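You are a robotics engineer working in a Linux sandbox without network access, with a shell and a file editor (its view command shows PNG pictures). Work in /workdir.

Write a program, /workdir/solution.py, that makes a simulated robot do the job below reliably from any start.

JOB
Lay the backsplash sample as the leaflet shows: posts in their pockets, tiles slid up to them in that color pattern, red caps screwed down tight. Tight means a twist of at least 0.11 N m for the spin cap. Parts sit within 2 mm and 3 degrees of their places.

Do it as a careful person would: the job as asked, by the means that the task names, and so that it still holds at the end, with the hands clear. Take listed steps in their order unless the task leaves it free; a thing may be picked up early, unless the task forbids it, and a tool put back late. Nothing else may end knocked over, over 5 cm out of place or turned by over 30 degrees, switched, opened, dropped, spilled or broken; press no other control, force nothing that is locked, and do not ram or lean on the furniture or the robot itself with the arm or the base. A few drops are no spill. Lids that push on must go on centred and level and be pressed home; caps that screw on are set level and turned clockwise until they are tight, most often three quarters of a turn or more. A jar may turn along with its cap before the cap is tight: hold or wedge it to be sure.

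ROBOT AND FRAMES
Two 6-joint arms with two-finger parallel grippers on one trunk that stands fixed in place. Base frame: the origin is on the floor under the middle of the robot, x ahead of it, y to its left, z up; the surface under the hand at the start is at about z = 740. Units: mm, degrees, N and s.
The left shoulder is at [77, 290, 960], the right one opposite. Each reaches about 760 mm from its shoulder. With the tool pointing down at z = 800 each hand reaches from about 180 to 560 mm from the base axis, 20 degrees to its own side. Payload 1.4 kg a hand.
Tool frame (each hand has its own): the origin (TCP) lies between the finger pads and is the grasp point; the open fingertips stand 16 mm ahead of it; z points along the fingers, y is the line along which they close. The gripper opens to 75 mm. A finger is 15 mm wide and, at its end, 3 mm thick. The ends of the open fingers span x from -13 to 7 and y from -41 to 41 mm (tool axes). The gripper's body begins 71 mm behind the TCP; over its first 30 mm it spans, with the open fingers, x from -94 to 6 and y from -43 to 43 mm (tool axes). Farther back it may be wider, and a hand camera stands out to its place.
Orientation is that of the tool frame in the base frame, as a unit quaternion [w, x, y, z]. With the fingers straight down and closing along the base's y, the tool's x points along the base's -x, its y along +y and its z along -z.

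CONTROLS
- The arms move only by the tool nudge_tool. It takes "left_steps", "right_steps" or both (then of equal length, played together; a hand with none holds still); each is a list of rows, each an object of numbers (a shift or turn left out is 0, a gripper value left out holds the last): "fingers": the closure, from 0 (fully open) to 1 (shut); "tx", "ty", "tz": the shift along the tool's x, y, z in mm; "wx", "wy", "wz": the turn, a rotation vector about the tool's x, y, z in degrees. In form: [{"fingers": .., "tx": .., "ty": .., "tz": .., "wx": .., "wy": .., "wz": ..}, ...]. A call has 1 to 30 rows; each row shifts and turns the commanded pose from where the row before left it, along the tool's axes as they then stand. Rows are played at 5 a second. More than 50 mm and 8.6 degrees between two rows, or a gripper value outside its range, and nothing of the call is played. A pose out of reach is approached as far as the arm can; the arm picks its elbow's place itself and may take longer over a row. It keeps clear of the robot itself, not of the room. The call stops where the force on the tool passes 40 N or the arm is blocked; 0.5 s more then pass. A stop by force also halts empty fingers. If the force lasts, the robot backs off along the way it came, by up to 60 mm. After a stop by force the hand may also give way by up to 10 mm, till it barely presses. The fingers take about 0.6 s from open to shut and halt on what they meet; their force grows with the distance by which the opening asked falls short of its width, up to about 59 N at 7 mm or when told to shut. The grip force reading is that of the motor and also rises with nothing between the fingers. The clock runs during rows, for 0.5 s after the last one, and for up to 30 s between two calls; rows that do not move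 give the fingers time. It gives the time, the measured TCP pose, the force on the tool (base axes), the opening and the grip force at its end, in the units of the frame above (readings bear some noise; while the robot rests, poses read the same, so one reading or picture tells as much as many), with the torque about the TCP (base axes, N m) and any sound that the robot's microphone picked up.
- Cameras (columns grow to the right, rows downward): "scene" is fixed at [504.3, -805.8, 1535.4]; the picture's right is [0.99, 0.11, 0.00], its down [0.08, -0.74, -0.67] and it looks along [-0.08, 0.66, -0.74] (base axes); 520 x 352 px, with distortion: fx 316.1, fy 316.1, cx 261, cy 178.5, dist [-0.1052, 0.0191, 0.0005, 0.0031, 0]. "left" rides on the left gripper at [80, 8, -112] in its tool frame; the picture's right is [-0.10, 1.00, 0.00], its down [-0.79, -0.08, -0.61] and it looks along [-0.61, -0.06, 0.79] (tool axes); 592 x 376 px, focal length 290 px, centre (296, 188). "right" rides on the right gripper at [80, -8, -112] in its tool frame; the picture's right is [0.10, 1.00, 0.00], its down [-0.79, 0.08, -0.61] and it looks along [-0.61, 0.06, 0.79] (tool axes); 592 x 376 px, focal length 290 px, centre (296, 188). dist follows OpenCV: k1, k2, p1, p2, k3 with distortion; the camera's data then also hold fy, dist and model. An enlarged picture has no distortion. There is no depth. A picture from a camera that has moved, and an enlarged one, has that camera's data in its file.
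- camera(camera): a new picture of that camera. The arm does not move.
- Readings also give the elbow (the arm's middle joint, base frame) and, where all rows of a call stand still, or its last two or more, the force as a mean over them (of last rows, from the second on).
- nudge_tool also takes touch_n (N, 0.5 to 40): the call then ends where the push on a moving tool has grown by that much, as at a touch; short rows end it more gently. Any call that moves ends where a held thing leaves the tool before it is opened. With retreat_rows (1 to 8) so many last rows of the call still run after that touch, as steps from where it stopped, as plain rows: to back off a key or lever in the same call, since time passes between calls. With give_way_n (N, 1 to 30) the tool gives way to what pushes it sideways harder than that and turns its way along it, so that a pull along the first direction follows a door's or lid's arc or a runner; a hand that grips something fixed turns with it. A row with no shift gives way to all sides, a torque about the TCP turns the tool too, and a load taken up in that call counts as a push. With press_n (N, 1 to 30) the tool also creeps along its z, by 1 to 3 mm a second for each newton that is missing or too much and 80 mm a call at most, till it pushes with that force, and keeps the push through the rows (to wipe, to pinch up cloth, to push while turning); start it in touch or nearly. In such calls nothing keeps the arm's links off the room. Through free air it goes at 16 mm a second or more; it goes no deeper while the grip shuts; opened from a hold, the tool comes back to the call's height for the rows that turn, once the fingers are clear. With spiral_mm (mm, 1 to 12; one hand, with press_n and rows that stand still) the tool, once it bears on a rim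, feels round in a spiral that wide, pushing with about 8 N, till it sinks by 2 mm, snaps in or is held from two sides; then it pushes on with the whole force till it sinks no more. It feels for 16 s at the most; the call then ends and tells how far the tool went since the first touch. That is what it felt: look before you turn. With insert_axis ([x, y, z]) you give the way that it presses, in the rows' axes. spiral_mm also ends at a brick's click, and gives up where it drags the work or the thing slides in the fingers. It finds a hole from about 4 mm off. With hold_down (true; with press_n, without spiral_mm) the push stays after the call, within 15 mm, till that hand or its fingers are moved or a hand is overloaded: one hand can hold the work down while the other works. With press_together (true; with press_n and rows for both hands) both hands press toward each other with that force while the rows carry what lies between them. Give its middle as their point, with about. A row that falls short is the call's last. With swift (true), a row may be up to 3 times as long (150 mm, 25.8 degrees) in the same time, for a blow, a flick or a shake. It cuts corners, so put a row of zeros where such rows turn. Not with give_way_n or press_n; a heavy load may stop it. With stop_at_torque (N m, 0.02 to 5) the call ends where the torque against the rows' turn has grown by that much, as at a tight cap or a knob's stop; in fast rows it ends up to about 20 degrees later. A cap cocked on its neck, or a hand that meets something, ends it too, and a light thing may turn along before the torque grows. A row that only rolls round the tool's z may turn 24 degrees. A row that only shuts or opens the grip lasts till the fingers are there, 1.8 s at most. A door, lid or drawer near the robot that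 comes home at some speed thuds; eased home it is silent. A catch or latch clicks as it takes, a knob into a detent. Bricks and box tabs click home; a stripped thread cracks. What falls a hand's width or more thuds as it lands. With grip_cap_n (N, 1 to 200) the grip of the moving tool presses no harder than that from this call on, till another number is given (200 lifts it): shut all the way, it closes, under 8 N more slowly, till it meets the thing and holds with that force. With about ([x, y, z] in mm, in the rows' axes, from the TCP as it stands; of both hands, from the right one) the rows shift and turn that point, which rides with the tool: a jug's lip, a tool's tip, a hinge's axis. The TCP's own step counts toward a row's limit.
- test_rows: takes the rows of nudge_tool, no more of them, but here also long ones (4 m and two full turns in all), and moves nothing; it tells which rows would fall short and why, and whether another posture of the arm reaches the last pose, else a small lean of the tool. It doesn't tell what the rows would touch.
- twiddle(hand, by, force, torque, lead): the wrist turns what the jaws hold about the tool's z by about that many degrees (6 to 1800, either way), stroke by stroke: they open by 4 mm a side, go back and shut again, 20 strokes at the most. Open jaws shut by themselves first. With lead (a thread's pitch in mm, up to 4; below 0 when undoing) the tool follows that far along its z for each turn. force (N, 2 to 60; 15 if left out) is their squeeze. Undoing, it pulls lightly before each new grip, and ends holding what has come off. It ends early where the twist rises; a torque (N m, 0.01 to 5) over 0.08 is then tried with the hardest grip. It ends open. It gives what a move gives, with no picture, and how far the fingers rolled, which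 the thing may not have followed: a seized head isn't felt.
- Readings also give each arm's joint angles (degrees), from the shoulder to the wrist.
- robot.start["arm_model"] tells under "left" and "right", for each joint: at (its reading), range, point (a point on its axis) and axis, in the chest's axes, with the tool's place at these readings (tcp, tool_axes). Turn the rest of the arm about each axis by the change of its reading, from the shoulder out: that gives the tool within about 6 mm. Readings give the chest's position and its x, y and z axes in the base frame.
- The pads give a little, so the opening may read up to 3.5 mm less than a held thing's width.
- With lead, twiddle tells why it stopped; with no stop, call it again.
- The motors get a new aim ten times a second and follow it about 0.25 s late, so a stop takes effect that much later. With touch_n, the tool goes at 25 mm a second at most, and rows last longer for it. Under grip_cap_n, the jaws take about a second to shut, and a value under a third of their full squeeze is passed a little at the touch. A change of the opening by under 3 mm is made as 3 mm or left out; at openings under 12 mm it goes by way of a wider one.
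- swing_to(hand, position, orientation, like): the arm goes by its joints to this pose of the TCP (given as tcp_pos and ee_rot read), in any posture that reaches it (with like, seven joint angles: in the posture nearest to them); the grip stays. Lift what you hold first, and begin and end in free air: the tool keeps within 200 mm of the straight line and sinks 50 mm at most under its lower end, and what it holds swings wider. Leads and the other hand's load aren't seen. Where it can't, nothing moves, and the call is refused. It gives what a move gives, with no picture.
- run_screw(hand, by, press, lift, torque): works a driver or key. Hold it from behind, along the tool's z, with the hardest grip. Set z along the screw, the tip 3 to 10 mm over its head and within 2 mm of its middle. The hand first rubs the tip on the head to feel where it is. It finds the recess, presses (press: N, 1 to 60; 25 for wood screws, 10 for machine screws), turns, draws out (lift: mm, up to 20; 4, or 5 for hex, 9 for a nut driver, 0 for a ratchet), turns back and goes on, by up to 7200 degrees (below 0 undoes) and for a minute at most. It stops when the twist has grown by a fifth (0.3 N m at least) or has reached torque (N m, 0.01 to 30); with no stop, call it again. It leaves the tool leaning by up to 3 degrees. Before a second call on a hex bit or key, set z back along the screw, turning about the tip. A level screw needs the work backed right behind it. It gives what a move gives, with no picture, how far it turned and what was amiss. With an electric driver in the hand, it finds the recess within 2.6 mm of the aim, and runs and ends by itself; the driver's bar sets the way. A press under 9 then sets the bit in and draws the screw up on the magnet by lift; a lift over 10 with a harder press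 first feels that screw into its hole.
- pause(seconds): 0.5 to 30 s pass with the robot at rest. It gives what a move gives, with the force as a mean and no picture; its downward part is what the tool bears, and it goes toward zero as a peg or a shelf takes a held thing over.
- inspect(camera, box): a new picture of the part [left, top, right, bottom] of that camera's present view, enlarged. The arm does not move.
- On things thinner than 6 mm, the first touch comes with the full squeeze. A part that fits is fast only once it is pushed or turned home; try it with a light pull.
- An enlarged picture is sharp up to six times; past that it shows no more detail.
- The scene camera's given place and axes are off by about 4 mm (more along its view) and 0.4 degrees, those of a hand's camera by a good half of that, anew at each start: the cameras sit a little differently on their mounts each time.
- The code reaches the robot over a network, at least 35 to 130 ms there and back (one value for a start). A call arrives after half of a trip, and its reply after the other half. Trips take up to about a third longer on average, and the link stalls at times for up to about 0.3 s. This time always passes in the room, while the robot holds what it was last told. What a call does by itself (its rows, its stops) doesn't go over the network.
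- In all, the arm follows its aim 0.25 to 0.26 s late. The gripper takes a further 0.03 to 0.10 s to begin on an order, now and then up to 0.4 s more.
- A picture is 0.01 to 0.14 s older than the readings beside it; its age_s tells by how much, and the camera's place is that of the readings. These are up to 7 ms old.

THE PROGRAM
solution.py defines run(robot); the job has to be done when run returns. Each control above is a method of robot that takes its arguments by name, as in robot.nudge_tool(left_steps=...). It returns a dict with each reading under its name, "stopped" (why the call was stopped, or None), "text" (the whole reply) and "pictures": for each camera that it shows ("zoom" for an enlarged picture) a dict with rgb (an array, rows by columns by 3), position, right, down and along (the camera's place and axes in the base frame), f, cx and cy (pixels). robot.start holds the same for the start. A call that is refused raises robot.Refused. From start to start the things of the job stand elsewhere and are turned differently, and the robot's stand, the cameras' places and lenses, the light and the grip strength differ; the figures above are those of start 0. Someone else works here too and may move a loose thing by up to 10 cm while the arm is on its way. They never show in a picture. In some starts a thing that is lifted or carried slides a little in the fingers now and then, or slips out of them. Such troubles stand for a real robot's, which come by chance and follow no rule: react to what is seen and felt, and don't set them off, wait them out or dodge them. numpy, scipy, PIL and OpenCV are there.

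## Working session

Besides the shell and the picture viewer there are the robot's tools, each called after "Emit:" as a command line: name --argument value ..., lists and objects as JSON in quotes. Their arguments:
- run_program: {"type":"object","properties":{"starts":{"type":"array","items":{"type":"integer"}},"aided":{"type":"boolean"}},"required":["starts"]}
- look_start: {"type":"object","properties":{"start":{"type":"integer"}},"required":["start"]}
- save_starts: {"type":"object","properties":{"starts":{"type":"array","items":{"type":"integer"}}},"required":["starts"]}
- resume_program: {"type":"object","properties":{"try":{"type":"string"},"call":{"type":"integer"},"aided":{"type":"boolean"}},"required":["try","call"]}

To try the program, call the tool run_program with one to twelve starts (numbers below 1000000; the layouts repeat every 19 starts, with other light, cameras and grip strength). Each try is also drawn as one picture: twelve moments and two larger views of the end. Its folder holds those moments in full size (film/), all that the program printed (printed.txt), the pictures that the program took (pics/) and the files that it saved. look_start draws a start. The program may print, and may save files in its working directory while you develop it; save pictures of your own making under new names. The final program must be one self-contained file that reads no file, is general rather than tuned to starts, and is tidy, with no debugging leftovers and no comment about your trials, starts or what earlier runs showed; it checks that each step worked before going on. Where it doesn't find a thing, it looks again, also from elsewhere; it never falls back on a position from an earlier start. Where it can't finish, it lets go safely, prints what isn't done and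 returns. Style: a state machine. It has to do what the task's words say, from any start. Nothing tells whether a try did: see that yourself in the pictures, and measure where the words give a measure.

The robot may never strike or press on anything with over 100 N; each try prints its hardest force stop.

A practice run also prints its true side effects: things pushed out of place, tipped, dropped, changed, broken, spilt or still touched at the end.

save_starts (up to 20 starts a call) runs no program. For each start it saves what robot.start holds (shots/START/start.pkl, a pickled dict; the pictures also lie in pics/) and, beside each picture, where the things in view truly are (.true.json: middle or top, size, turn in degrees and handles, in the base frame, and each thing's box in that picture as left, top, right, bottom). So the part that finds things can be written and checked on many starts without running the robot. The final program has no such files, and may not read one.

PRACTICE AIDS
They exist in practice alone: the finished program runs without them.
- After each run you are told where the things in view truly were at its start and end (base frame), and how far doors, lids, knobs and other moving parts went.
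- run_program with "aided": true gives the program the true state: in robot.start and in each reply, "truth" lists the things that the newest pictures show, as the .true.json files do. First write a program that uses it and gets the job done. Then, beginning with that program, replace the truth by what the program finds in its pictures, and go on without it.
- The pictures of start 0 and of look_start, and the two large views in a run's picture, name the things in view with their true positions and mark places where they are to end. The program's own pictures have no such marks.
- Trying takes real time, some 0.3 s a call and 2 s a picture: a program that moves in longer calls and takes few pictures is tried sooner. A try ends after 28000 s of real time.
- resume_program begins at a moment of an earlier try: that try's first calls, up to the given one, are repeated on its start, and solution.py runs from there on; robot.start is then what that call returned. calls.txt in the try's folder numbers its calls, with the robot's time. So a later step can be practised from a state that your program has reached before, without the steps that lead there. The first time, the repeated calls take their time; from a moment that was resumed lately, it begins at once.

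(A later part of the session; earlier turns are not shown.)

```bash
cd /workdir; cat parts/f_job.py
```

```text
# ---------------------------------------------------------------- the job

CRUISE, LOOKOUT = 836., 960.
VIEWPOINTS = [
    ('left', 290, 40, 0, 10), ('left', 260, 220, 0, 12), ('left', 260, 400, 0, 12),
    ('right', 260, -540, 0, 12), ('right', 260, -360, 0, 12), ('right', 290, -170, 0, 10),
    ('right', 430, -150, 0, -3), ('right', 430, -450, 0, -3), ('right', 330, -430, -70, 8), ('right', 350, -250, 70, 8),
    ('left', 350, 200, -70, 8), ('left', 420, 100, 0, -3), ('left', 430, 300, 0, -3), ('left', 330, 300, 70, 8),
]
FIRST_ROUND = 6
PATIENCE = 16
TIGHT, IDLE_TWIST, BEARING = 0.22, 0.09, 5.
SHIFTED, MENDS = 1.2, 2


class State(Enum):
    SURVEY = auto()
    PLAN = auto()
    APPROACH = auto()
    DRAW_NEARER = auto()
    GRASP = auto()
    PUT = auto()
    PUT_BACK = auto()
    CHECK = auto()
    SLIDE = auto()
    SCREW = auto()
    REVIEW = auto()
    MEND = auto()
    RECOVER = auto()
    FINISH = auto()


@dataclass
class Spinner:
    """An arm that can turn the cap at this point, clockwise from the first yaw to the last.

    While it holds the cap it bears down on it, so that the post is never drawn out of its pocket.
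    """
    arm: Arm
    grip: np.ndarray
    first: float
    last: float
    point: np.ndarray

    def at(self, yaw, depth):
        return flat(*self.point - depth * UP, yaw) @ self.grip

    def take(self, yaw, depth=0.):
        manner = handling('cap')
        self.arm.reach(self.at(yaw, depth), 1.5, 10)
        self.arm.grip(manner.force, self.at(yaw, depth + BEARING))
        if abs(self.arm.gap - manner.width) > 3:
            raise Setback(f'the fingers closed to {self.arm.gap} mm on the cap')

    def roll(self, start, end, depth=0.):
        """Turns the hand about the cap's axis, and gives the twist that it meets."""
        yaws = np.linspace(start, end, int(np.ceil(abs(end - start) / 7.5)) + 1)[1:]
        self.arm.glide([self.at(yaw, depth) for yaw in yaws], 24)
        return self.arm.reply[self.arm.hand + '_moment'][2]

    def let_go(self):
        self.arm.release(handling('cap').opening)


class Job:
    """The state machine: each state is the method of its name, and gives the next one."""

    def __init__(self, robot):
        self.robot, self.calibration = robot, Calibration()
        self.arms = [Arm(robot, hand, self.calibration) for hand in SIDE]
        self.arm, self.parked = self.arms[0], {self.arms[1]}
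        self.sightings, self.vacated, self.placed, self.done = [], [], {}, set()
        self.route = self.held = self.grip = self.origin = self.focus = None
        self.tries, self.fumbles, self.shifted = 0, 0, []
        self.slides, self.misfits, self.mends = Counter(), Counter(), Counter()

    def run(self):
        state = State.SURVEY
        while state:
            try:
                state = getattr(self, state.name.lower())()
            except (Setback, self.robot.Refused) as trouble:
                print(f'Setback in {state.name}: {trouble}.')
                self.tries += 1
                state = State.RECOVER if self.tries < PATIENCE else State.FINISH

    # -- what is known

    @property
    def board(self):
        return self.calibration.board

    def on_board(self, but=None):
        return [Thing(slot.kind, self.board @ pose) for slot, pose in self.placed.items() if slot != but]

    def loose(self):
        """The sightings that are believed: the best borne out, as many as are needed, and none inside another."""
        room = Counter(slot.kind for slot in SLOTS if slot not in self.placed)
        kept = []
        for thing in sorted(self.sightings, key=lambda t: -t.credit / 4 ** len(t.failures)):
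            if room[thing.kind] > 0 and not any(thing.overlaps(other) for other in kept):
                kept.append(thing)
                room[thing.kind] -= 1
        return kept

    def others(self, thing=None):
        return [other for other in self.loose() if other is not thing] + self.on_board()

    def open_slots(self):
        stage = next((stage for stage in STAGES if not self.done.issuperset(stage)), [])
        return [slot for slot in stage if slot not in self.done]

    def missing(self):
        """The things of the kinds needed next whose places are not known."""
        kinds = {slot.kind for slot in self.open_slots() if slot not in self.placed}
        needed = Counter(slot.kind for slot in SLOTS if slot.kind in kinds and slot not in self.placed)
        return needed - Counter(thing.kind for thing in self.loose())

    def forget(self, thing):
        self.sightings = [other for other in self.sightings if not other.overlaps(thing)]

    # -- looking

    def note(self, view, within=np.inf):
        """Notes the loose things that a picture shows, and gives those sightings."""
        fresh = []
        for kind, result in find_parts(view, {slot.kind for slot in SLOTS if slot not in self.placed}):
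            pose = result.pose if kind.endswith('tile') else levelled(result.pose, result.pose[2, 3])
            thing = Thing(kind, pose, result.support ** 4 * result.length)
            hidden = any(thing.overlaps(other) and result.pose[2, 3] < other.pose[2, 3] + 5 for other in self.on_board())
            if result.support < 0.8 or hidden or apart(result.pose, view.camera) > within:
                continue
            known = next((t for t in self.sightings if t.kind == kind and apart(t.pose, thing.pose) < 28), None)
            if known is None:
                self.sightings.append(thing)
            else:
                known.pose = thing.pose if within < np.inf or thing.credit > known.credit / 2 else known.pose
                known.credit += thing.credit
            fresh.append(known or thing)
        return fresh

    def track(self, thing, spread, covers=(), also=(), support=0.65):
        """Measures a thing in an enlarged picture, near its pose or these others. Gives None where it is at none."""
        shape, guesses = SHAPES[thing.kind], [thing.pose, *also]
        view = self.arm.zoom(np.concatenate([Thing(thing.kind, guess).corners for guess in guesses]), 8.)
        mask = view.hidden([solid for other in covers for solid in other.solids])
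        fits = [fit(shape, view, guess, spread, reaches, mask)
                for guess in guesses for reaches in ((2.5, 1.5, 1), (4, 2.5, 1.5, 1), (8, 6, 4, 2.5, 1.5, 1))]
        fits = [result for result in fits if result.good(support, 0.4 * sum(shape.size))]
        return max(fits, key=lambda result: result.merit).pose if fits else None

    def locate_board(self, also=()):
        """The board's pose as the hand at work sees it from where it is."""
        view, shape = self.arm.look(), SHAPES['board']
        mask = view.hidden([solid for thing in self.others() + list(also) for solid in thing.solids])
        result = fit(shape, view, self.board, (6, 6, 6, 2, 2, 2), (8, 4, 2, 1), mask)
        if result.support < 0.8:
            wide = fit(shape, view, self.board, (12, 12, 8, 2, 2, 3), (18, 12, 8, 4, 2, 1), mask)
            result = wide if wide.support > result.support + 0.15 else result
        if result.good(0.7, 200):
            self.calibration.update(view, result)
        elif 0 < result.support < 0.45:
            self.calibration.knows_board = False
            raise Setback('the board is not where it was')
        return fit(shape, view, self.board, (3, 3, 3, 0.7, 0.7, 0.5), (3, 1.5, 1), mask).pose

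    def measure(self, slot, also=(), across=False):
        """Looks at the thing in a slot, as last known or at these poses. Gives its pose on the board, or None."""
        for height in (62., 90.):
            thing = Thing(slot.kind, self.board @ self.placed[slot])
            arm, gap, T = find_vantage(self.arms, self.arm, thing, height, across)
            self.use(arm).travel(T, T[2, 3], gap)
            board = self.locate_board()
            tall = [other for other in self.on_board(but=slot) if other.kind in ('post', 'cap') and slot.row]
            thing.pose = board @ self.placed[slot]
            pose = self.track(thing, (3, 4, 2, 3, 3, 3), tall, [board @ other for other in also], 0.75)
            if pose is not None:
                return inv(board) @ pose
        return None

    def grounded(self, tile):
        """A tile's pose on the board, moved along the line of sight, which is least sure, to the board's level."""
        eye = apply(inv(self.board) @ self.arm.pose, self.arm.mount[:3, 3])
        top = apply(tile, TILE_HEIGHT * UP)
        return shift(*(top - eye) * (TILE_HEIGHT - top[2]) / (top[2] - eye[2])) @ tile

    def standoff(self, slot):
        """How far a laid tile stands off its place, away from the posts. A doubtful one is seen from a second side."""
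        offsets = []
        for across in (False, True):
            pose = self.measure(slot, [shift(y=3 * slot.row) @ slot.home], across)
            if pose is not None:
                offsets.append(slot.row * self.grounded(pose)[1, 3] - ROW_HOME)
            if offsets and offsets[0] < SHIFTED / 2:
                break
        return np.mean(offsets) if offsets else 0.

    # -- moving

    def use(self, arm):
        """Takes this arm for the work, with the other one out of its way."""
        for other in self.arms:
            if other is not arm:
                self.park(other)
        self.arm = arm
        self.parked.discard(arm)
        return arm

    def park(self, arm):
        if arm not in self.parked:
            self.arm, side = arm, SIDE[arm.hand]
            arm.travel(tool_pose((270, 460 * side, LOOKOUT - 20), 20 * side), 880.)
            self.parked.add(arm)

    def shove(self, face, length, obstacles, relocate):
        """Pushes a tile's face with the fingertips. relocate gives the face as it is seen from just above it."""
        arm, gap, touch = find_shove(self.arms, self.arm, face, length, obstacles)
        touch = inv(face) @ touch
        self.use(arm).travel(arm.raised(face @ shift(-10) @ touch, (face @ touch)[2, 3] + 20), CRUISE - 15, gap)
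        face = relocate()
        arm.reach(face @ shift(-10, 0, 12) @ touch, 3.)
        arm.reach(face @ shift(-10) @ touch, 1.5, 6)
        for lift in (0., 2., 4., 6.):  # Fingertips that drag on the board stay behind, and are lifted.
            goal = face @ shift(length, 0, lift) @ touch
            arm.glide([goal], 6)
            if arm.miss(goal)[:3] @ face[:3, 0] < 8.5 or arm.reply[arm.hand + '_wrist_force'][2] < 2:
                break
        arm.glide([face @ shift(length - 16, 0, lift + 3) @ touch], 8)
        arm.rise(arm.pose[2, 3] + 35)

    def push_for(self, slot):
        """The face, the length and the obstacles of the push that slides a tile up to the posts."""
        y = self.placed[slot][1, 3]
        face = flat(slot.x, y + slot.row * TILE_WIDTH / 2, 0, -90 * slot.row)
        return self.board @ face, abs(y) - ROW_HOME + 10, points_of(self.loose() + self.on_board(but=slot))

    def push_home(self, slot):
        face, length, obstacles = self.push_for(slot)
        on_board = inv(self.board) @ face
        self.shove(face, length, obstacles, lambda: self.locate_board() @ on_board)
        self.placed[slot] = slot.home
        self.slides[slot] += 1

    def over_cap(self, slot):
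        """Brings a hand over a cap that is on its post, and lines it up."""
        centre = flat(*apply(self.board, slot.home[:3, 3] + 5 * UP), 0)
        arm, grip, first, last = find_strokes(self.arms, self.arm, centre)
        hover = flat(*apply(self.board, (slot.x, 0, self.placed[slot][2, 3] + 24)), first) @ grip
        self.use(arm).travel(hover, CRUISE, handling('cap').opening)
        pose = self.track(Thing('cap', self.locate_board() @ self.placed[slot]), (3, 3, 2, 2, 2, 3))
        if pose is None:
            raise Setback('the cap is not on its post')
        return Spinner(arm, grip, first, last, pose[:3, 3])

    # -- the states

    def survey(self):
        """Looks over the table until the board and the things that are needed next are known."""
        first = not self.sightings and not self.placed
        thorough = first or any(thing.failures for thing in self.loose())
        viewpoints = list(VIEWPOINTS)
        if self.focus is not None:
            x, y = self.focus[:2, 3]
            viewpoints.sort(key=lambda v: np.hypot(v[1] + 100 - x, v[2] - y))
        views = []
        for number, (hand, x, y, yaw, pitch) in enumerate(viewpoints, 1):
            arm = self.use(next(arm for arm in self.arms if arm.hand == hand))
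            if not arm.mount_known:
                arm.find_mount(arm.first_view)
            arm.travel(tool_pose((x, y, LOOKOUT), yaw, pitch), 900., 0. if arm.mount_known else FULL_GAP)
            views.append(arm.look())
            if not arm.mount_known:
                arm.find_mount(views[-1])
            if first or not self.calibration.knows_board:
                result = find_board(views[-1])
                if result:
                    self.calibration.update(views[-1], result)
            if number >= FIRST_ROUND or not thorough:
                while views:
                    self.note(views.pop())
                if self.calibration.knows_board and not self.missing():
                    return State.PLAN
        print('Not found:', ', '.join(self.missing()) if self.calibration.knows_board else 'the board')
        return State.FINISH

    def plan(self):
        """Chooses the next slot in the leaflet's order, the thing for it, and the way there."""
        slots = self.open_slots()
        self.tries += 1
        if not slots or self.tries > PATIENCE:
            return State.FINISH
        if self.missing() or not self.calibration.knows_board:
            return State.SURVEY
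        for slot in slots:
            if slot in self.placed:
                self.route = Route(0., None, slot)
                return State.CHECK
        turn_of = lambda thing: (apart(thing.pose, self.board) > 220, thing.pose[0, 3])
        things = sorted(self.loose(), key=turn_of)
        if slots[0].row:
            pairings = [[(next(thing for thing in things if thing.kind == slot.kind), slot) for slot in slots]]
        else:
            alike = [thing for thing in things if thing.kind == slots[0].kind]
            pairings = [list(zip(order, slots)) for order in itertools.permutations(alike)]
        plans = [[find_route(self.arms, thing, slot, self.board, self.others(thing), self.vacated)
                  for thing, slot in pairing] for pairing in pairings]
        routes = [route for route in min(plans, key=lambda plan: sum(min(route.cost, 99) for route in plan))
                  if route.cost < np.inf]
        if not routes:
            for route in plans[0]:
                self.forget(route.thing)
            raise Setback(f'there is no way to bring a {slots[0].kind} to its place')
        self.route = min(routes, key=lambda route: turn_of(route.thing))
        return State.APPROACH

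    def approach(self):
        """Goes over the chosen thing and sees whether it is still there."""
        route, thing = self.route, self.route.thing
        if route.draw:
            arm, gap, T = find_vantage(self.arms, self.arm, thing, CRUISE - thing.pose[2, 3])
        else:
            arm, gap = route.arm, handling(thing.kind).opening
            T = arm.raised(best_take(arm, thing, route.grip, points_of(self.others(thing)))[1] @ route.grip, CRUISE)
        self.use(arm).travel(T, CRUISE, gap)
        before, view = thing.pose, arm.look()
        if thing not in self.note(view, 280.):
            result = refine(thing.kind, view, before, before[2, 3])
            if not result.good(0.68, 0.5 * sum(SHAPES[thing.kind].size)):
                print(f'No {thing.kind} is where it was seen.')
                self.sightings.remove(thing)
                self.focus = before
                return State.PLAN
            thing.pose = result.pose if thing.kind.endswith('tile') else levelled(result.pose, result.pose[2, 3])
        if tilt_of(before) > 6 and apart(thing.pose, before) < 8:
            thing.pose = before
        turned = 0. if thing.kind == 'cap' else abs(wrap(yaw_of(thing.pose) - yaw_of(before), 180))
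        if apart(thing.pose, before) > 22 or turned > 12:
            return State.PLAN
        if thing.kind == 'cap':
            thing.pose = thing.pose @ turn(z=yaw_of(before) - yaw_of(thing.pose))
        return State.DRAW_NEARER if route.draw else State.GRASP

    def draw_nearer(self):
        """Slides a tile that is out of reach along its rails toward the robot."""
        tile, length = self.route.thing, self.route.draw

        def relocate():
            pose = self.track(tile, (5, 5, 4, 1.5, 1.5, 4))
            if pose is None:
                raise Setback(f'the {tile.kind} is not where it was seen')
            tile.pose = pose
            return shift(z=-2) @ toward_robot(tile)

        self.shove(toward_robot(tile), length + 1, points_of(self.others(tile)), relocate)
        self.forget(tile)
        self.sightings.append(Thing(tile.kind, shift(*toward_robot(tile)[:3, 0] * length) @ tile.pose, tile.credit))
        return State.PLAN

    def grasp(self):
        """Lines the hand up with the chosen thing from close by, comes down along the thing's axis and grips it."""
        arm, thing, grip = self.arm, self.route.thing, self.route.grip
        manner, tile = handling(thing.kind), thing.kind.endswith('tile')
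        for _ in range(4):
            cost, before = best_take(arm, thing, grip, points_of(self.others(thing)), 0.2)
            if cost == np.inf:
                return State.PLAN
            thing.pose = before
            hover = arm.raised(before @ shift(z=24 if tile else 28) @ grip, TABLE)
            if norm(arm.miss(hover)[3:]) > 60:
                arm.travel(hover, CRUISE)
            arm.reach(hover, 2.5)
            spread = (5, 5, 4, 1.5, 1.5, 4) if tile else (5, 5, 4, 7, 7, 6)
            pose = self.track(thing, spread, support=0.86 if thing.kind == 'post' else 0.65)
            if pose is None:
                raise Setback(f'the {thing.kind} is not where it was seen')
            thing.pose = pose if tile or tilt_of(pose) > 6 else levelled(pose, pose[2, 3])
            if apart(thing.pose, before) < 5 and tilt_of(inv(before) @ thing.pose) < 5:
                break
        if not tile:
            arm.reach(thing.pose @ shift(z=20) @ grip, 2., 8)
        arm.reach(thing.pose @ grip, 1., 8)
        arm.grip(manner.force)
        if abs(arm.gap - manner.width) > 4:
            raise Setback(f'the fingers closed to {arm.gap} mm on the {thing.kind}')
        self.held, self.grip, self.origin, self.fumbles = thing, inv(thing.pose) @ arm.pose, thing.pose, 0
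        if thing.kind.endswith('tile'):
            self.vacated.append(thing.pose[:3, 3])
        self.forget(thing)
        return State.PUT

    def in_hand(self):
        """Measures how the held thing sits between the fingers."""
        arm, thing = self.arm, self.held
        thing.pose = arm.pose @ inv(self.grip)
        spread = (4, 2, 3, 0.6, 3, 1.5) if thing.kind.endswith('tile') else (4, 4, 4, 4, 4, 4)
        pose = self.track(thing, spread) if abs(arm.gap - handling(thing.kind).width) < 5 else None
        if pose is None:
            raise Setback(f'the {thing.kind} is not in the hand as it was taken')
        thing.pose, self.grip = pose, inv(pose) @ arm.pose

    def put(self):
        """Carries the held thing to its slot, or to the board's margin, and lets it go there."""
        arm, thing, route = self.arm, self.held, self.route
        obstacles = points_of([other for other in self.others() if thing.kind != 'cap' or other.kind != 'post'])
        way = best_put(arm, thing.kind, self.grip, self.board, route.ways, obstacles, 0.4)[1]
        if way is None:
            raise Setback(f'the {thing.kind} cannot be put down in this grip')
        hover = self.board @ way[0] @ self.grip
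        arm.travel(arm.raised(hover, hover[2, 3] + 22), CRUISE)
        for attempt in range(5):
            self.in_hand()
            board = self.locate_board([thing])
            miss = twist(inv(board @ way[0]) @ thing.pose)
            if attempt and norm(miss[:2]) < 1.5 and abs(miss[2]) < 2.5 and norm(miss[3:]) < 1.5:
                break
            arm.reach(board @ way[0] @ self.grip, 0.9, 8)
        arm.glide([board @ pose @ self.grip for pose in way[1:]], 3)
        if thing.kind == 'cap' and not route.aside:
            self.feel_for_stem(board @ way[-1])
        rest = arm.pose @ inv(self.grip)
        arm.release(handling(thing.kind).release)
        self.held = None
        if route.aside:
            self.sightings.append(Thing(thing.kind, levelled(rest, BOARD_TOP), thing.credit))
        else:
            slot = route.slot
            height = THREAD_START if slot.kind == 'cap' else slot.home[2, 3]
            self.placed[slot] = shift(slot.x, abs(slot.row) * way[-1][1, 3], height)
        arm.rise(arm.pose[2, 3] + 30)
        return State.PLAN if route.aside else State.CHECK

    def put_back(self):
        """Sets the held thing down where it was taken."""
        arm, thing = self.arm, self.held
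        resting = self.origin @ self.grip
        arm.travel(arm.raised(resting, resting[2, 3] + 20), CRUISE)
        arm.glide([shift(z=-3) @ resting], 4)
        arm.release(handling(thing.kind).release)
        self.held = None
        self.sightings.append(Thing(thing.kind, self.origin, thing.credit))
        arm.rise(arm.pose[2, 3] + 30)
        return State.PLAN

    def feel_for_stem(self, pressed):
        """Circles with a cap that has landed on the stem's tip, until it slides down."""
        arm = self.arm
        for radius in (3., 5., 7., None):
            if (arm.pose @ inv(self.grip))[2, 3] < pressed[2, 3] + 15:
                return
            if radius:
                arm.glide([pressed @ shift(*point) @ self.grip for point in circle(radius, 8, 10)] + [pressed @ self.grip],
                          6)
        raise Setback('the cap does not go over the stem')

    def check(self):
        """Sees whether the thing that was let go sits in its slot; if not, it counts as loose again."""
        slot = self.route.slot
        at_entry = bool(slot.row) and not self.slides[slot]
        lane = [shift(slot.x, slot.row * y) for y in np.linspace(ROW_HOME, ROW_ENTRY, 4) if slot.row]
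        lane += [shift(x) @ self.placed[slot] for x in (-16, -8, 8, 16) if at_entry]
        pose = self.measure(slot, lane, across=at_entry)
        if pose is not None:
            self.placed[slot] = self.grounded(pose) if slot.row else pose
            (dx, dy), dz = self.placed[slot][:2, 3] - slot.home[:2, 3], pose[2, 3] - slot.home[2, 3]
            yaw, tilt = abs(wrap(yaw_of(pose), 180)), tilt_of(pose)
            if slot.kind == 'cap' and np.hypot(dx, dy) < 5 and dz < 14:
                return State.SCREW
            if slot.kind == 'post' and max(abs(dx), abs(dy)) < 2 and dz < 1.6 and tilt < 3 and yaw < 3:
                return self.tick(slot)
            if slot.row and yaw < 3 and tilt < 6 and abs(dx) + max(dz, 0) < (3 + self.misfits[slot] if at_entry else 7):
                return self.tick(slot) if slot.row * dy < 0.7 + 0.5 * min(self.slides[slot], 6) else State.SLIDE
            self.sightings.append(Thing(slot.kind, self.board @ pose, 1e4))
        self.focus = self.board @ self.placed.pop(slot)
        self.slides[slot], self.misfits[slot] = 0, self.misfits[slot] + 1
        print(f'The {slot} does not sit as it should.')
        return State.PLAN

    def tick(self, slot):
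        print(f'The {slot} is in place.')
        self.done.add(slot)
        self.tries = 0
        return State.PLAN

    def slide(self):
        """Pushes a tile along its lane up to the posts."""
        self.tries += 1
        if self.tries > PATIENCE:
            return State.FINISH
        self.push_home(self.route.slot)
        return State.CHECK

    def screw(self):
        """Turns a cap down stroke by stroke until the twist shows that it is tight."""
        slot = self.route.slot
        spinner = self.over_cap(slot)
        to_go = max(self.placed[slot][2, 3] - TILE_HEIGHT, 0) / THREAD_PITCH * 360
        turned, depth, tight, free = 0., 0., False, [IDLE_TWIST]
        while not tight and turned < to_go + 720:
            yaw = spinner.first
            if turned:
                spinner.roll(spinner.last, yaw, depth)
            spinner.take(yaw, depth)
            while yaw > spinner.last and not tight:
                step = min(yaw - spinner.last, 60 if turned + 60 < to_go - 300 else 15)
                moment = spinner.roll(yaw, yaw - step, depth + BEARING)
                yaw, turned = yaw - step, turned + step
                depth = min(turned, to_go) / 360 * THREAD_PITCH
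                tight = moment > TIGHT + min(np.median(free), IDLE_TWIST)
                free.append(moment)
            spinner.let_go()
        self.arm.rise(self.arm.pose[2, 3] + 30)
        self.placed[slot] = slot.home
        pose = self.measure(slot, [shift(z=4.5) @ slot.home, shift(z=9) @ slot.home])
        if tight and pose is not None and pose[2, 3] < TILE_HEIGHT + 3.8:
            return State.REVIEW
        raise Setback('the cap is not down tight')

    def review(self):
        """Sees whether turning a cap has shifted any of the tiles that it alone holds."""
        cap = self.route.slot
        holders = lambda tile: [slot for slot in self.done | {cap} if slot.kind == 'cap' and abs(slot.x - tile.x) < 100]
        self.shifted = []
        for tile in (slot for slot in SLOTS if slot.row and holders(slot) == [cap]):
            standoff = self.standoff(tile)
            self.placed[tile] = shift(y=tile.row * standoff) @ tile.home
            if standoff > SHIFTED + 0.2 * self.mends[tile]:
                print(f'The {tile} stands {standoff:.1f} mm off.')
                self.shifted += [tile] * (self.mends[tile] < MENDS)
        return State.MEND if self.shifted else self.tick(cap)

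    def mend(self):
        """Eases a cap off and slides the shifted tiles back; the cap is then tightened anew."""
        self.mends.update(self.shifted)
        for tile in self.shifted:
            find_shove(self.arms, self.arm, *self.push_for(tile))
        spinner = self.over_cap(self.route.slot)
        start = max(spinner.first - 75, spinner.last)
        spinner.roll(spinner.first, start, -24)
        spinner.take(start)
        spinner.roll(start, spinner.first, BEARING)
        spinner.let_go()
        self.arm.rise(self.arm.pose[2, 3] + 30)
        for tile in self.shifted:
            self.push_home(tile)
        return State.CHECK

    def recover(self):
        """Frees the hand, finds out what it still holds, and takes the work up again."""
        arm = self.arm
        arm.play([], rest=3)
        wanted = self.route.thing if self.route and self.route.thing in self.sightings else None
        if wanted:
            wanted.failures.append(arm.pose)
        if self.held and abs(arm.gap - handling(self.held.kind).width) > 5:
            print(f'The {self.held.kind} has left the hand.')
            self.held, self.focus = None, arm.pose
        if not self.held and arm.gap > 4:
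            arm.release(min(arm.gap + 10, FULL_GAP))
        arm.rise(CRUISE)
        self.fumbles += 1
        if self.held:
            return State.PUT if self.fumbles < 3 else State.PUT_BACK
        if wanted and len(wanted.failures) % 2 == 0:
            self.focus = wanted.pose
            return State.SURVEY
        return State.PLAN

    def finish(self):
        """Lets go of what is held, clears the hands and tells what is not done."""
        try:
            if self.held:
                self.put_back()
            for arm in (self.arm, *self.arms):
                self.park(arm)
        except (Setback, self.robot.Refused) as trouble:
            print(f'The hands may not be clear: {trouble}.')
        left = [str(slot) for slot in SLOTS if slot not in self.done]
        print('Not done: ' + ', '.join(left) + '.' if left else 'The sample is laid and both caps are tight.')


def run(robot):
    Job(robot).run()
```

```bash
cd /workdir; cat parts/a_geom.py parts/b_shapes.py
```

```text
"""Lays the backsplash sample: posts into their pockets, tiles slid up to them, caps screwed down.

Units are mm, degrees, N and s. A pose is a 4 x 4 matrix; unless said otherwise it is in the base frame.
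"""
import itertools
from collections import Counter
from dataclasses import dataclass, field
from enum import Enum, auto
from functools import lru_cache

import cv2
import numpy as np
from scipy.ndimage import gaussian_filter1d
from scipy.spatial import ConvexHull
from scipy.spatial.transform import Rotation

# ---------------------------------------------------------------- geometry

UP = np.array([0., 0., 1.])
DOWN = np.diag([-1., 1., -1.])


def rot(x=0., y=0., z=0.):
    """The matrix of a rotation vector."""
    return cv2.Rodrigues(np.radians([float(x), float(y), float(z)]))[0]


def rotvec(R):
    return Rotation.from_matrix(R).as_rotvec(degrees=True)


def frame(R=None, p=(0., 0., 0.)):
    T = np.eye(4)
    if R is not None:
        T[:3, :3] = R
    T[:3, 3] = p
    return T


def shift(x=0., y=0., z=0.):
    return frame(p=(x, y, z))


def turn(x=0., y=0., z=0.):
    return frame(rot(x, y, z))


def flat(x, y, z, yaw):
    """The pose of a thing that lies level."""
    return frame(rot(z=yaw), (x, y, z))


def about(point, T):
    """The turn T, made about this point."""
    return shift(*point) @ T @ shift(*-np.asarray(point, float))


def inv(T):
    return frame(T[:3, :3].T, -T[:3, :3].T @ T[:3, 3])


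def apply(T, points):
    return np.asarray(points, float) @ T[:3, :3].T + T[:3, 3]


def twist(T):
    """A pose as its shift and rotation vector."""
    return np.r_[T[:3, 3], rotvec(T[:3, :3])]


def untwist(x):
    return frame(rot(*x[3:]), x[:3])


def yaw_of(T):
    return np.degrees(np.arctan2(T[1, 0] - T[0, 1], T[0, 0] + T[1, 1]))


def tilt_of(T):
    return np.degrees(np.arccos(np.clip(T[2, 2], -1, 1)))


def levelled(T, z):
    return flat(T[0, 3], T[1, 3], z, yaw_of(T))


def wrap(angle, period=360.):
    return (angle + period / 2) % period - period / 2


def norm(v):
    return np.linalg.norm(v, axis=-1)


def apart(A, B):
    """The distance between two poses as seen from above."""
    return norm(A[:2, 3] - B[:2, 3])


def rectangle(length, width, z, x=0., y=0.):
    return np.array([[x + i * length / 2, y + j * width / 2, z] for i, j in ((-1, -1), (1, -1), (1, 1), (-1, 1))])


def circle(radius, z, count=32):
    a = np.arange(count) * 2 * np.pi / count
    return np.c_[radius * np.cos(a), radius * np.sin(a), np.full(count, float(z))]


def block(length, width, low, high):
    return np.r_[rectangle(length, width, low), rectangle(length, width, high)]


def drum(radius, low, high):
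    return np.r_[circle(radius, low), circle(radius, high)]


# ---------------------------------------------------------------- kinematics

SIDE = {'left': 1, 'right': -1}
UPPER_ARM, FOREARM, WRIST_DROP, HAND = 264., (245., 0., 60.), 74., (44., 0., 166.3)
JOINT_LOW = np.array([-148., -88., 24., -88., -88., -118.])
JOINT_HIGH = np.array([148., 118., 175., 88., 88., 118.])
STAND_EDGE = (145., 0., 853.)
GRIPPER_BALLS = np.array([(x, side * y, z, radius) for side in (-1, 1) for x, y, z, radius in
                          ((-83, 53, -64, 29), (-20, 26, -56, 57), (-4, 27, -8, 39), (82, 0, -129, 34))], float)


def arm_root(hand):
    return np.array([60., 300. * SIDE[hand], 960.])


def forward(hand, q):
    R = rot(z=q[0])
    p = arm_root(hand) + R @ (20., 0., 0.)
    R = R @ rot(y=q[1])
    p = p + R @ (0., 0., UPPER_ARM)
    R = R @ rot(y=q[2] - 90)
    p = p + R @ FOREARM
    R = R @ rot(y=q[3] - 90)
    p = p + R @ (0., 0., -WRIST_DROP)
    R = R @ rot(x=q[4]) @ rot(z=q[5]) @ DOWN
    return frame(R, p + R @ HAND)


def inverse(hand, T):
    """The joint angles for a pose of the tool, or None where it is out of reach."""
    wrist = T[:3, 3] - T[:3, :3] @ HAND - arm_root(hand)
    swing = np.degrees(np.arctan2(wrist[1], wrist[0]))
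    back = rot(z=-swing)
    M = back @ T[:3, :3] @ DOWN
    pitch, side, roll = np.degrees([np.arctan2(M[0, 2], M[2, 2]), np.arcsin(np.clip(-M[1, 2], -1, 1)),
                                    np.arctan2(M[1, 0], M[1, 1])])
    x, _, z = back @ wrist + rot(y=pitch) @ (0., 0., WRIST_DROP) - (20., 0., 0.)
    forearm = np.hypot(FOREARM[0], FOREARM[2])
    cosine = (x * x + z * z - UPPER_ARM ** 2 - forearm ** 2) / (2 * UPPER_ARM * forearm)
    if abs(cosine) > 1:
        return None
    bend = np.arccos(cosine)
    lift = np.degrees(np.arctan2(x, z) - np.arctan2(forearm * np.sin(bend), UPPER_ARM + forearm * np.cos(bend)))
    elbow = np.degrees(bend + np.arctan2(FOREARM[2], FOREARM[0]))
    return np.array([swing, lift, elbow, pitch + 180 - lift - elbow, side, roll])


def room_from_stand(T):
    """How far the gripper at T is from the zone that the robot keeps free round its own stand."""
    x, _, z = np.maximum(apply(T, GRIPPER_BALLS[:, :3]) - STAND_EDGE, 0).T
    return (np.hypot(x, z) - GRIPPER_BALLS[:, 3]).min()


def tool_pose(p, yaw=0., pitch=0., side=0.):
    """Fingers down at p; a pitch below 0 points them away from the camera's side."""
    return frame(rot(z=yaw) @ DOWN @ rot(y=pitch) @ rot(x=side), p)


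# ---------------------------------------------------------------- what the things look like

TABLE, BOARD_TOP = 740., 754.
BOARD_SIZE = (370., 200.)
PITCH = 76.4
TILE_WIDTH, TILE_HEIGHT, GLAZE = 50., 8., 1.2
POCKET, POCKET_DEPTH = (35.4, 45.4), 3.5
FOOT, FOOT_HEIGHT, STEM_RADIUS, POST_HEIGHT = (34., 44.), 3., 4.5, 35.5
FLANGE_RADIUS, KNOB_RADIUS, BORE_RADIUS, CAP_HEIGHT = 19., 12.6, 5., 29.
STAND_FRONT, STAND_TOP = 163., 855.
STAND_SOLIDS = [block(100, 30, STAND_TOP - 5, STAND_TOP) + (STAND_FRONT - 50, y, 0) for y in range(-420, 421, 30)]


def share(rgb, weights):
    return rgb @ np.float32(weights) / (rgb.sum(-1) + 24)


def red(rgb):
    return 2.5 * np.clip(share(rgb, (1, -2, 1)), 0.05, 0.33)


def tint(rgb, weights):
    """A colour's strength against the mean brightness of its row of pixels, so that a dark gap counts for little."""
    strength = rgb @ np.float32(weights) / (rgb.sum(-1).mean(-1, keepdims=True) + 24)
    return np.maximum(strength, 0.65 * strength)


def green(rgb):
    return tint(rgb, (-5, 5, 0))


def blue(rgb):
    return tint(rgb, (-2, 0, 2))


def yellow(rgb):
    return 3 * np.minimum(share(rgb, (1, 0, -1)), share(rgb, (0, 1.25, -1.25)))


def pale(rgb):
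    return rgb[..., 2] / (rgb[..., 2].mean(-1, keepdims=True) + 25)


def dark(rgb):
    return -np.log(rgb.mean(-1) + 25)


def hollow(rgb):
    return -np.log(rgb[..., 0] + 25)


@dataclass
class Contour:
    """A line to look for: the tone is higher inside a face or a solid, left of an edge, or along a ridge."""
    form: str
    vertices: np.ndarray
    tone: object
    wall: float = 0.


@dataclass
class Shape:
    """A thing's contours and convex solids, in a frame on the middle of its underside (the board's: its top)."""
    contours: list
    solids: list
    spacing: float
    size: tuple


def tile_shape(length, tone):
    """The glaze reaches a little down the sides, where only a coloured one stands out from the shade."""
    glaze = block(length - 0.5, TILE_WIDTH - 0.5, TILE_HEIGHT - (0.4 if tone is pale else GLAZE), TILE_HEIGHT - 0.3)
    return Shape([Contour('solid', glaze, tone)], [block(length, TILE_WIDTH, 0, TILE_HEIGHT)], 3., (length, TILE_WIDTH))


def rib(a, b):
    return Contour('ridge', np.array([[*a, 2.], [*b, 2.]]), yellow)


def board_shape():
    contours = [rib((-54, 0), (54, 0)), rib((0, 5), (0, 60)), Contour('face', rectangle(*BOARD_SIZE, 0), pale)]
    for s in (-1, 1):
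        contours += [rib((s * 2 * PITCH, -60), (s * 2 * PITCH, -5)), rib((s * 2 * PITCH, 5), (s * 2 * PITCH, 60)),
                     rib((s * PITCH, -28), (s * PITCH, -60)), rib((s * 99, 0), (s * 147, 0)),
                     Contour('face', rectangle(*POCKET, 0, x=s * PITCH), dark)]
    return Shape(contours, [], 4., BOARD_SIZE)


SHAPES = {
    'board': board_shape(),
    'post': Shape([Contour('face', rectangle(FOOT[0] - 0.4, FOOT[1] - 0.4, FOOT_HEIGHT), pale, wall=FOOT_HEIGHT)],
                  [block(*FOOT, 0, FOOT_HEIGHT), drum(STEM_RADIUS + 0.5, FOOT_HEIGHT, POST_HEIGHT)], 1.5, FOOT),
    'cap': Shape([Contour('solid', drum(FLANGE_RADIUS, 0, 3), red),
                  Contour('solid', drum(KNOB_RADIUS, 8, CAP_HEIGHT), red),
                  Contour('face', circle(BORE_RADIUS, CAP_HEIGHT), hollow)],
                 [drum(FLANGE_RADIUS, 0, 3), drum(KNOB_RADIUS, 3, CAP_HEIGHT)], 1.5, (38., 38.)),
    'green long tile': tile_shape(150., green),
    'white long tile': tile_shape(150., pale),
    'white half tile': tile_shape(74., pale),
    'blue half tile': tile_shape(74., blue),
}


def finger_shape(gap):
    """The outline of the two fingers as the hand's camera sees it, in the tool frame."""
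    line = np.array([(4.06, 26.2, -50), (4.84, 8.63, -10.6), (5.86, 2.36, 16), (4.91, 0, 16), (-6.74, 0, 14.3),
                     (-20.75, 0, -6), (-38.84, 0, -35)]) + (0, gap / 2, 0)
    return Shape([Contour('edge', line, dark), Contour('edge', line[::-1] * (1, -1, 1), dark)], [], 1., (0., 0.))


def gripper_solids(gap):
    """Convex pieces, in the tool frame, that together cover the gripper."""
    tip = [(6, 0, 16.2), (6, 2.5, 16.2), (-7, 0, 14.5), (-7, 3, 14.5)]
    knee = [(5, 0, -10.6), (5, 8.7, -10.6), (-24, 0, -10.6), (-24, 5, -10.6)]
    root = [(5, 0, -69), (4.2, 26.5, -50), (4.2, 26.5, -69), (-50, 0, -42), (-50, 10, -50), (-60, 0, -69), (-60, 20, -69)]
    fingers = [(np.array(piece) + (0, gap / 2, 0)) * (1, s, 1) for s in (-1, 1) for piece in (tip + knee, knee + root)]
    return fingers + [block(100, 92, -100, -65) + (-44, 0, 0)]
```

```bash
cd /workdir; cat parts/d_robot.py; cat tmp/off.py; cat tmp/t65.py
```

```text
# ---------------------------------------------------------------- the robot

FULL_GAP = 75.
ROW_SHIFT, ROW_TURN, MAX_ROWS = 48., 8.3, 30
FRICTION = np.array([0.2, 0.85, 0.45, 0.25, 0.33, 0.28])
MID_POSTURE = np.array([0., 35., 90., 50., 0., 0.])


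class Setback(Exception):
    """A step did not go as planned."""


def read_pose(reply, hand):
    w, x, y, z = reply[hand + '_ee_rot']
    return frame(Rotation.from_quat([x, y, z, w]).as_matrix(), reply[hand + '_tcp_pos'])


def camera_pose(picture):
    U, _, V = np.linalg.svd(np.array([picture['right'], picture['down'], picture['along']]).T)
    return frame(U @ V, picture['position'])


def joint_error(q, terms):
    """How far the joints truly stand from their readings: an offset and a slope for each, and the wrist's sag."""
    error = terms[:6] + terms[6:12] * np.radians(q - MID_POSTURE)
    error[3] += terms[12] * np.radians(q[1] + q[2] + q[3] - 180)
    return error


class Calibration:
    """A Kalman filter over both arms' joint errors and the board's place, fed with pictures of the board."""
    TERMS = {'left': slice(0, 13), 'right': slice(13, 26)}
    VIEW_NOISE = np.diag([0.8, 0.8, 0.8, 0.25, 0.25, 0.2]) ** 2

    def __init__(self):
        mean = np.r_[np.zeros(6), -0.5, -0.5, -0.5, 0., -2., 0., -1.5]
        spread = np.r_[1., 1.5, 1.5, 2., 2., 2.5, np.full(7, 0.8)]
        self.state = np.r_[mean, mean, np.zeros(3)]
        self.covariance = np.diag(np.r_[spread, spread, np.zeros(3)] ** 2)
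        self.knows_board = False

    @property
    def board(self):
        return flat(*self.state[26:28], BOARD_TOP, self.state[28])

    def update(self, view, result):
        seen = view.arm.mount @ inv(view.camera) @ result.pose
        moved = apart(result.pose, self.board) > 40 or abs(wrap(yaw_of(result.pose) - self.state[28])) > 12
        if not self.knows_board or moved or not self.correct(view, seen, result, 60):
            self.state[26:] = *result.pose[:2, 3], yaw_of(result.pose)
            self.covariance[26:] = self.covariance[:, 26:] = 0
            self.covariance[26:, 26:] = np.diag([50., 50., 10.]) ** 2
            self.knows_board = self.correct(view, seen, result, np.inf)

    def correct(self, view, seen, result, gate):
        def miss(x):
            tool = forward(view.arm.hand, view.q + joint_error(view.q, x[self.TERMS[view.arm.hand]]))
            return twist(inv(flat(*x[26:28], BOARD_TOP, x[28])) @ tool @ seen)

        P = self.covariance + np.diag(np.r_[np.zeros(26), 0.3, 0.3, 0.1] ** 2)
        x = self.state
        for _ in range(3):
            r = miss(x)
            H = np.array([(miss(x + 0.01 * e) - r) / 0.01 for e in np.eye(len(x))]).T
            S = H @ P @ H.T + np.linalg.inv(result.information) + self.VIEW_NOISE
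            innovation = -r - H @ (self.state - x)
            gain = P @ H.T @ np.linalg.inv(S)
            x = self.state + gain @ innovation
        if innovation @ np.linalg.solve(S, innovation) > gate:
            return False
        self.state, self.covariance = x, P - gain @ S @ gain.T
        return True


def rows_between(A, B):
    """The rows of nudge_tool that lead straight from one commanded pose to another."""
    way, spin = B[:3, 3] - A[:3, 3], rotvec(A[:3, :3].T @ B[:3, :3])
    count = int(max(1, np.ceil(norm(way) / ROW_SHIFT), np.ceil(norm(spin) / ROW_TURN)))
    poses = [frame(A[:3, :3] @ rot(*spin * s), A[:3, 3] + way * s) for s in np.linspace(0, 1, count + 1)]
    return [dict(zip(('tx', 'ty', 'tz', 'wx', 'wy', 'wz'), map(float, twist(inv(P) @ Q))))
            for P, Q in zip(poses, poses[1:])]


class Arm:
    """One arm. Poses given to it and taken from it are true ones, as far as the calibration knows."""

    def __init__(self, robot, hand, calibration):
        self.robot, self.hand, self.calibration = robot, hand, calibration
        self.read(robot.start)
        self.aim, self.bias = read_pose(robot.start, hand), np.zeros(6)
        self.mount = inv(self.aim) @ camera_pose(robot.start['pictures'][hand])
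        self.first_view = View(robot.start['pictures'][hand], self)
        self.mount_known, self.blind, self.caution = False, {}, 0.

    def read(self, reply):
        self.reply = reply
        q = inverse(self.hand, read_pose(reply, self.hand))
        if q is None:
            j, s = reply[self.hand + '_joint angles'], SIDE[self.hand]
            q = np.array([-s * j[0], j[1], j[3], j[4], s * (j[5] - 90), s * j[6]])
        self.q, self.gap = q, reply[self.hand + '_finger_gap']

    def error(self, q):
        return joint_error(q, self.calibration.state[Calibration.TERMS[self.hand]])

    def true_pose(self, q):
        return forward(self.hand, q + self.error(q))

    @property
    def pose(self):
        return self.true_pose(self.q)

    def joints_for(self, T, margin=0.):
        """The joint readings at which the tool is truly at T, or None where they pass the joints' ranges."""
        q = inverse(self.hand, T)
        if q is None:
            return None
        q = q - self.error(q - self.error(q))
        return q if np.all(q > JOINT_LOW + margin) and np.all(q < JOINT_HIGH - margin) else None

    def needed(self, T):
        """The joint readings for T or, just beyond the reach, for T leaning a little toward the shoulder."""
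        axis = np.cross(UP, arm_root(self.hand) - T[:3, 3])
        for lean in np.arange(0, 4.1, 0.5):
            q = self.joints_for(about(T[:3, 3], turn(*lean * axis / norm(axis))) @ T)
            if q is not None:
                return q
        raise Setback(f'a pose is out of the {self.hand} arm\'s reach')

    def raised(self, T, z):
        """T brought up to this height, and drawn toward the shoulder if the reach asks for it."""
        inward = arm_root(self.hand) - T[:3, 3]
        inward[2] = 0
        for pull in range(0, 120, 4):
            higher = shift(*(UP * max(z - T[2, 3], 0) + inward * pull / norm(inward))) @ T
            if self.joints_for(higher) is not None:
                return higher
        raise Setback(f'the {self.hand} arm finds no way up')

    # -- moving

    def play(self, path, gap=None, wait=0, rest=1, **options):
        """Commands these joint angles in turn, with the fingers at this gap and rows of standstill before and after."""
        rows = [{'tx': 0.}] * wait
        for q in path:
            goal = forward(self.hand, q)
            rows += rows_between(self.aim, goal)
            self.aim = goal
        rows += [{'tx': 0.}] * rest
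        if gap is not None:
            rows[0] = dict(rows[0], fingers=float(np.clip(1 - gap / FULL_GAP, 0, 1)))
        for first in range(0, len(rows), MAX_ROWS):
            self.read(self.robot.nudge_tool(**{self.hand + '_steps': rows[first:first + MAX_ROWS]}, **options))
            here = read_pose(self.reply, self.hand)
            if self.reply['stopped']:
                self.aim = here
                raise Setback(f'the {self.hand} arm was stopped: {self.reply["stopped"]}')
            if 'out of reach' in self.reply['text'] and norm(here[:3, 3] - self.aim[:3, 3]) > 15:
                self.aim, self.caution = here, self.caution + 5
                raise Setback(f'the {self.hand} arm fell short of its way')

    def settle(self):
        """Gives the present aim as an absolute command, since the sum of many small steps drifts."""
        x, y, z, w = Rotation.from_matrix(self.aim[:3, :3]).as_quat().tolist()
        try:
            self.read(self.robot.swing_to(hand=self.hand, position=self.aim[:3, 3].tolist(), orientation=[w, x, y, z],
                                          like=list(self.reply[self.hand + '_joint angles'])))
        except self.robot.Refused:
            return
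        self.bias = np.zeros(6)

    def lead(self, way):
        """How far ahead the command has to lie for the joints to go this way against their friction."""
        return self.bias + FRICTION * np.sign(way) * (abs(way) > np.array([0.04, 0.04, 0.04, 0.1, 0.1, 0.1]))

    def glide(self, poses, step=15., gap=None):
        """Goes through these poses on straight lines, so many mm a row."""
        path, here, q = [], self.pose, self.q
        for goal in poses:
            change = twist(inv(here) @ goal)
            count = int(max(1, np.ceil(norm(change[:3]) / step), np.ceil(norm(change[3:]) / min(step / 3, 7.6))))
            for s in np.arange(1, count + 1) / count:
                before, q = q, self.needed(here @ untwist(s * change))
                path.append(q + self.lead(q - before))
            here = goal
        self.play(path, gap)

    def miss(self, T, point=(0., 0., 10.)):
        """How far the fingertips are from where T puts them, and the turn that is left, in base axes."""
        here = self.pose
        return np.r_[apply(T, point) - apply(here, point), rotvec(T[:3, :3] @ here[:3, :3].T)]

    def reach(self, T, tolerance=1., step=15.):
        """Goes to T. While the tool stays off it, the command leans further and the tolerance widens."""
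        for allowed in tolerance + 0.5 * np.arange(6):
            self.glide([T], step)
            miss = self.miss(T)
            if norm(miss[:3]) < allowed and norm(miss[3:]) < 0.6 * allowed:
                return
            self.bias = self.bias + 0.3 * min(1, 4 / norm(miss)) * (self.needed(T) - self.q)
        if norm(miss[:3]) > tolerance + 5:
            raise Setback(f'the {self.hand} hand stays {norm(miss[:3]):.0f} mm from its aim')

    def travel(self, T, height, gap=None):
        """Goes up to this height, across by the joints, and down to T. A gap is given only with empty fingers."""
        self.bias = np.zeros(6)
        ends = [self.needed(self.raised(pose, height)) for pose in (self.pose, T)]
        way = twist(inv(self.true_pose(ends[0])) @ self.true_pose(ends[1]))
        rows = max(norm(way[:3]) / 40, abs(ends[1] - ends[0]).max() / 7)
        count = int(np.ceil(rows)) + 1
        ease = lambda s: s - 0.5 * np.sin(2 * np.pi * s) / (2 * np.pi) * min(1, 4 / count)
        poses = [self.raised(self.true_pose(ends[0] + ease(k / count) * (ends[1] - ends[0])), height)
                 for k in range(count + 1)]
        path, q = [], self.q
        up, down = poses[0][2, 3] - self.pose[2, 3], poses[-1][2, 3] - T[2, 3]
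        rise = [self.raised(self.pose, z) for z in np.arange(self.pose[2, 3] + 15, poses[0][2, 3], 25)]
        sink = [self.raised(T, z) for z in np.arange(T[2, 3], poses[-1][2, 3] - 1, 25)[::-1]]
        for pose in rise + poses[:1] * int(up > 1) + poses + sink + [T] * int(down <= 1):
            before, q = q, self.needed(pose)
            path.append(q + self.lead(q - before))
        self.play(path, gap, **({} if gap is None else {'grip_cap_n': 200.}))
        self.settle()

    def rise(self, z, gap=None):
        """Goes straight up to this height."""
        here = self.pose
        if z > here[2, 3] + 1:
            self.glide([self.raised(here, level) for level in np.linspace(here[2, 3], z, 4)[1:]], 15, gap)

    def grip(self, force, toward=None):
        """Shuts the fingers. With a pose given, the hand bears toward it as soon as they hold."""
        goals = [] if toward is None else [self.needed(toward)]
        self.play([q + self.lead(q - self.q) for q in goals], 0., wait=1, rest=4, grip_cap_n=float(force))

    def release(self, gap):
        """Takes the push off what the fingers hold, and opens them."""
        self.play([self.q])
        self.play([], gap, rest=2)

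    # -- seeing

    def look(self):
        return View(self.robot.camera(camera=self.hand)['pictures'][self.hand], self)

    def zoom(self, points, margin=5.):
        """An enlarged picture that holds these points."""
        size = np.array(self.first_view.rgb.shape[1::-1], float)
        seen = apply(inv(self.pose @ self.mount), points)
        pixels = np.clip(self.first_view.project(seen), 0, size)
        extent = np.ptp(pixels, axis=0) + 2 * margin * self.first_view.f / max(seen[:, 2].mean(), 30)
        half = size / 2 * np.clip((extent / size).max(), 0.18, 0.95)
        middle = np.clip((pixels.min(0) + pixels.max(0)) / 2, half, size - half)
        box = [int(round(v)) for v in (*(middle - half), *(middle + half))]
        return View(self.robot.inspect(camera=self.hand, box=box)['pictures']['zoom'], self)

    def in_sight(self, T, gap, points):
        """Which of these points the camera would see with the tool at T."""
        view = self.first_view
        if gap not in self.blind:
            self.blind[gap] = view.shade([apply(inv(self.mount), solid) for solid in gripper_solids(gap)], 3.)
        return view.sample(self.blind[gap], view.project(apply(inv(T @ self.mount), points))[None], 255)[0] == 0

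    def find_mount(self, view):
        """Finds how the camera sits on the hand, from the outline of the open fingers."""
        result = fit(finger_shape(view.gap), view, view.tool, (2.5, 2.5, 2.5, 0.25, 0.25, 0.25), (7, 4, 2, 1),
                     view.shade([], 0.))
        if result.good(0.75, 150):
            self.mount, self.mount_known = inv(result.pose) @ view.camera, True

import sys,json,glob,pickle,os
sys.path.insert(0,'/workdir')
from mont import mont
for p in ('a_geom','b_shapes','c_vision','d_robot','e_plan','f_job'): exec(open(f'/workdir/parts/{p}.py').read())
np.set_printoptions(precision=2,suppress=True,linewidth=190)
def reading_pose(r,h):
    q=r[h+'_ee_rot']; return frame(Rotation.from_quat([q[1],q[2],q[3],q[0]]).as_matrix(),r[h+'_tcp_pos'])
def loadpic(f):
    j=json.load(open(f[:-3]+'json'));j['rgb']=cv2.imread(f)[:,:,::-1].copy()
    R=np.array([j['right'],j['down'],j['along']]).T;U,_,V=np.linalg.svd(R)
    j['T']=frame(U@V,j['position']);return j
class FakeArm:
    def __init__(s,h,cal=None): s.hand=h;s.cal=cal;s.mount=None
    def true_pose(s,q): return forward(s.hand,q+(joint_error(q,s.cal.state[s.cal.TERMS[s.hand]]) if s.cal else 0))
def oldrun(run):
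    log=pickle.load(open(run+'/log.pkl','rb'));cal=Calibration();arms={h:FakeArm(h,cal) for h in SIDE};views=[];truth={}
    files=[f for f in sorted(glob.glob(run+'/pics/*.png')) if '/000_' not in f];k=0
    for l in log:
        for t in l['r'].get('truth',[]): truth[(t['name'],tuple(t['centre']))]=t
        if 'left_tcp_pos' in l['r']: r=l['r']
        if l['name'] in('camera','inspect'):
            f=files[k];k+=1;h=l['args']['camera']
            if h=='scene': continue
            j=loadpic(f);a=arms[h];a.q=inverse(h,reading_pose(r,h));a.gap=r[h+'_finger_gap']
            if a.mount is None: a.mount=inv(reading_pose(r,h))@j['T']
            v=View(j,a);v.file=f;v.given=inv(reading_pose(r,h))@j['T'];views.append(v)
    return arms,views,list(truth.values())
def draw(view,items,im=None,mask=True):
    if im is None:
        im=np.uint8(view.rgb[:,:,::-1]).copy()
        if mask: cv2.drawContours(im,cv2.findContours(view.hidden(),cv2.RETR_LIST,cv2.CHAIN_APPROX_NONE)[0],-1,(255,0,255),1)
    for kind,f in items:
        sh=SHAPES[kind];T=inv(view.camera)@f.pose
        for c in sh.contours:
            P,n=trace(c,T,view,sh.spacing*1.3);S=apply(T,P)
            for u in view.project(S[S[:,2]>30]):
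                if 0<=u[0]<im.shape[1] and 0<=u[1]<im.shape[0]: im[int(u[1]):int(u[1])+1+(view.f>400),int(u[0]):int(u[0])+1+(view.f>400)]=(0,0,255) if kind!="cap" else (255,255,0)
        u=view.project(T[:3,3]);cv2.putText(im,'%s %.2f'%(kind[:7],f.support),(int(u[0])-20,int(u[1])),0,.4,(0,0,0),1)
    return im
def startview(run,h,arm):
    st=pickle.load(open(run+'/start.pkl','rb')) if os.path.exists(run+'/start.pkl') else pickle.load(open('/workdir/shots/0/start.pkl','rb'))
    j=loadpic(f'{run}/pics/000_{h}.png');T=reading_pose(st,h);arm.q=inverse(h,T);arm.gap=st[h+'_finger_gap'];arm.mount=inv(T)@j['T'];arm.mount[:3,3]=(80,8*SIDE[h],-112)
    v=View(j,arm);f=fit(finger_shape(v.gap),[v],v.tool,(2,2,2,.25,.25,.25),(6,4,2,1),masks=[np.zeros((376,592),np.uint8)])
    arm.mount=inv(f.pose)@v.camera;return f
class Frozen:
    def __init__(s,d): s.d=d;s.hand=d['hand'];s.mount=d['mount'];s.q=d['q'];s.gap=d['gap']
    def true_pose(s,q): return s.d['tool']
def getlog(run): return pickle.load(open(f'/workdir/runs/{run}/log.pkl','rb'))
def getview(run,n,L=None,d=None):
    L=L or getlog(run);v=L['views'][n]
    return View(dict(rgb=cv2.imread(f'/workdir/runs/{run}/v{n:03d}.png')[:,:,::-1].copy(),f=v['f'],cx=v['centre'][0],cy=v['centre'][1]),Frozen(d or v))
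def overlay(run,n,L=None,last=2):
    L=L or getlog(run);F=[f for f in L['fits'] if f['kind'] and any(v['n']==n for v in f['views'])];im=None
    best={}
    for f in F: best[(f['kind'],tuple(np.round(f['res']['pose'][:2,3]/25)))]=f
    for f in best.values():
        v=getview(run,n,L,[v for v in f['views'] if v['n']==n][0]);im=draw(v,[(f['kind'],Fit(**f['res']))],im)
    if im is None: im=draw(getview(run,n,L),[])
    cv2.putText(im,f'{run[4:]} {n}',(4,14),0,.5,(0,255,255),1);return im
from off import *
np.set_printoptions(precision=2,suppress=True,linewidth=220)
res={}
for d in sorted(glob.glob('../runs/02[5-7]_*')+glob.glob('../runs/030_*')):
    run=os.path.basename(d);L=getlog(run);by={'left':[],'right':[]};seen=set()
    for f in L['fits']:
        n=f['views'][0]['n']
        if f['kind']=='board' and f['res']['support']>0.8 and n not in seen and n and len(by[f['views'][0]['hand']])<14:
            seen.add(n);v=getview(run,n,L,f['views'][0])
            pts=np.array([(x,y,0) for x in range(-175,176,10) for y in (-92,-84,-76,76,84,92)],float)
            px=v.project(apply(inv(v.camera)@f['res']['pose'],pts))[None];ok=v.sample(v.hidden(),px,255)[0]==0
            if ok.sum()<20: continue
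            c=v.sample(v.rgb,px)[0][ok];m=np.median(c,0)
            by[v.arm.hand].append((np.median(c[:,0]/c[:,1]),np.median(c[:,2]/c[:,1]),m[1]))
    res[run]=by
    print(run,*['%s R/G %s B/G %s G %s'%(h[0],*[np.percentile(np.array(by[h])[:,k],[0,50,100]) if k<2 else np.int32(np.percentile(np.array(by[h])[:,k],[0,50,100])) for k in range(3)]) for h in by if by[h]],sep=' | ')
```

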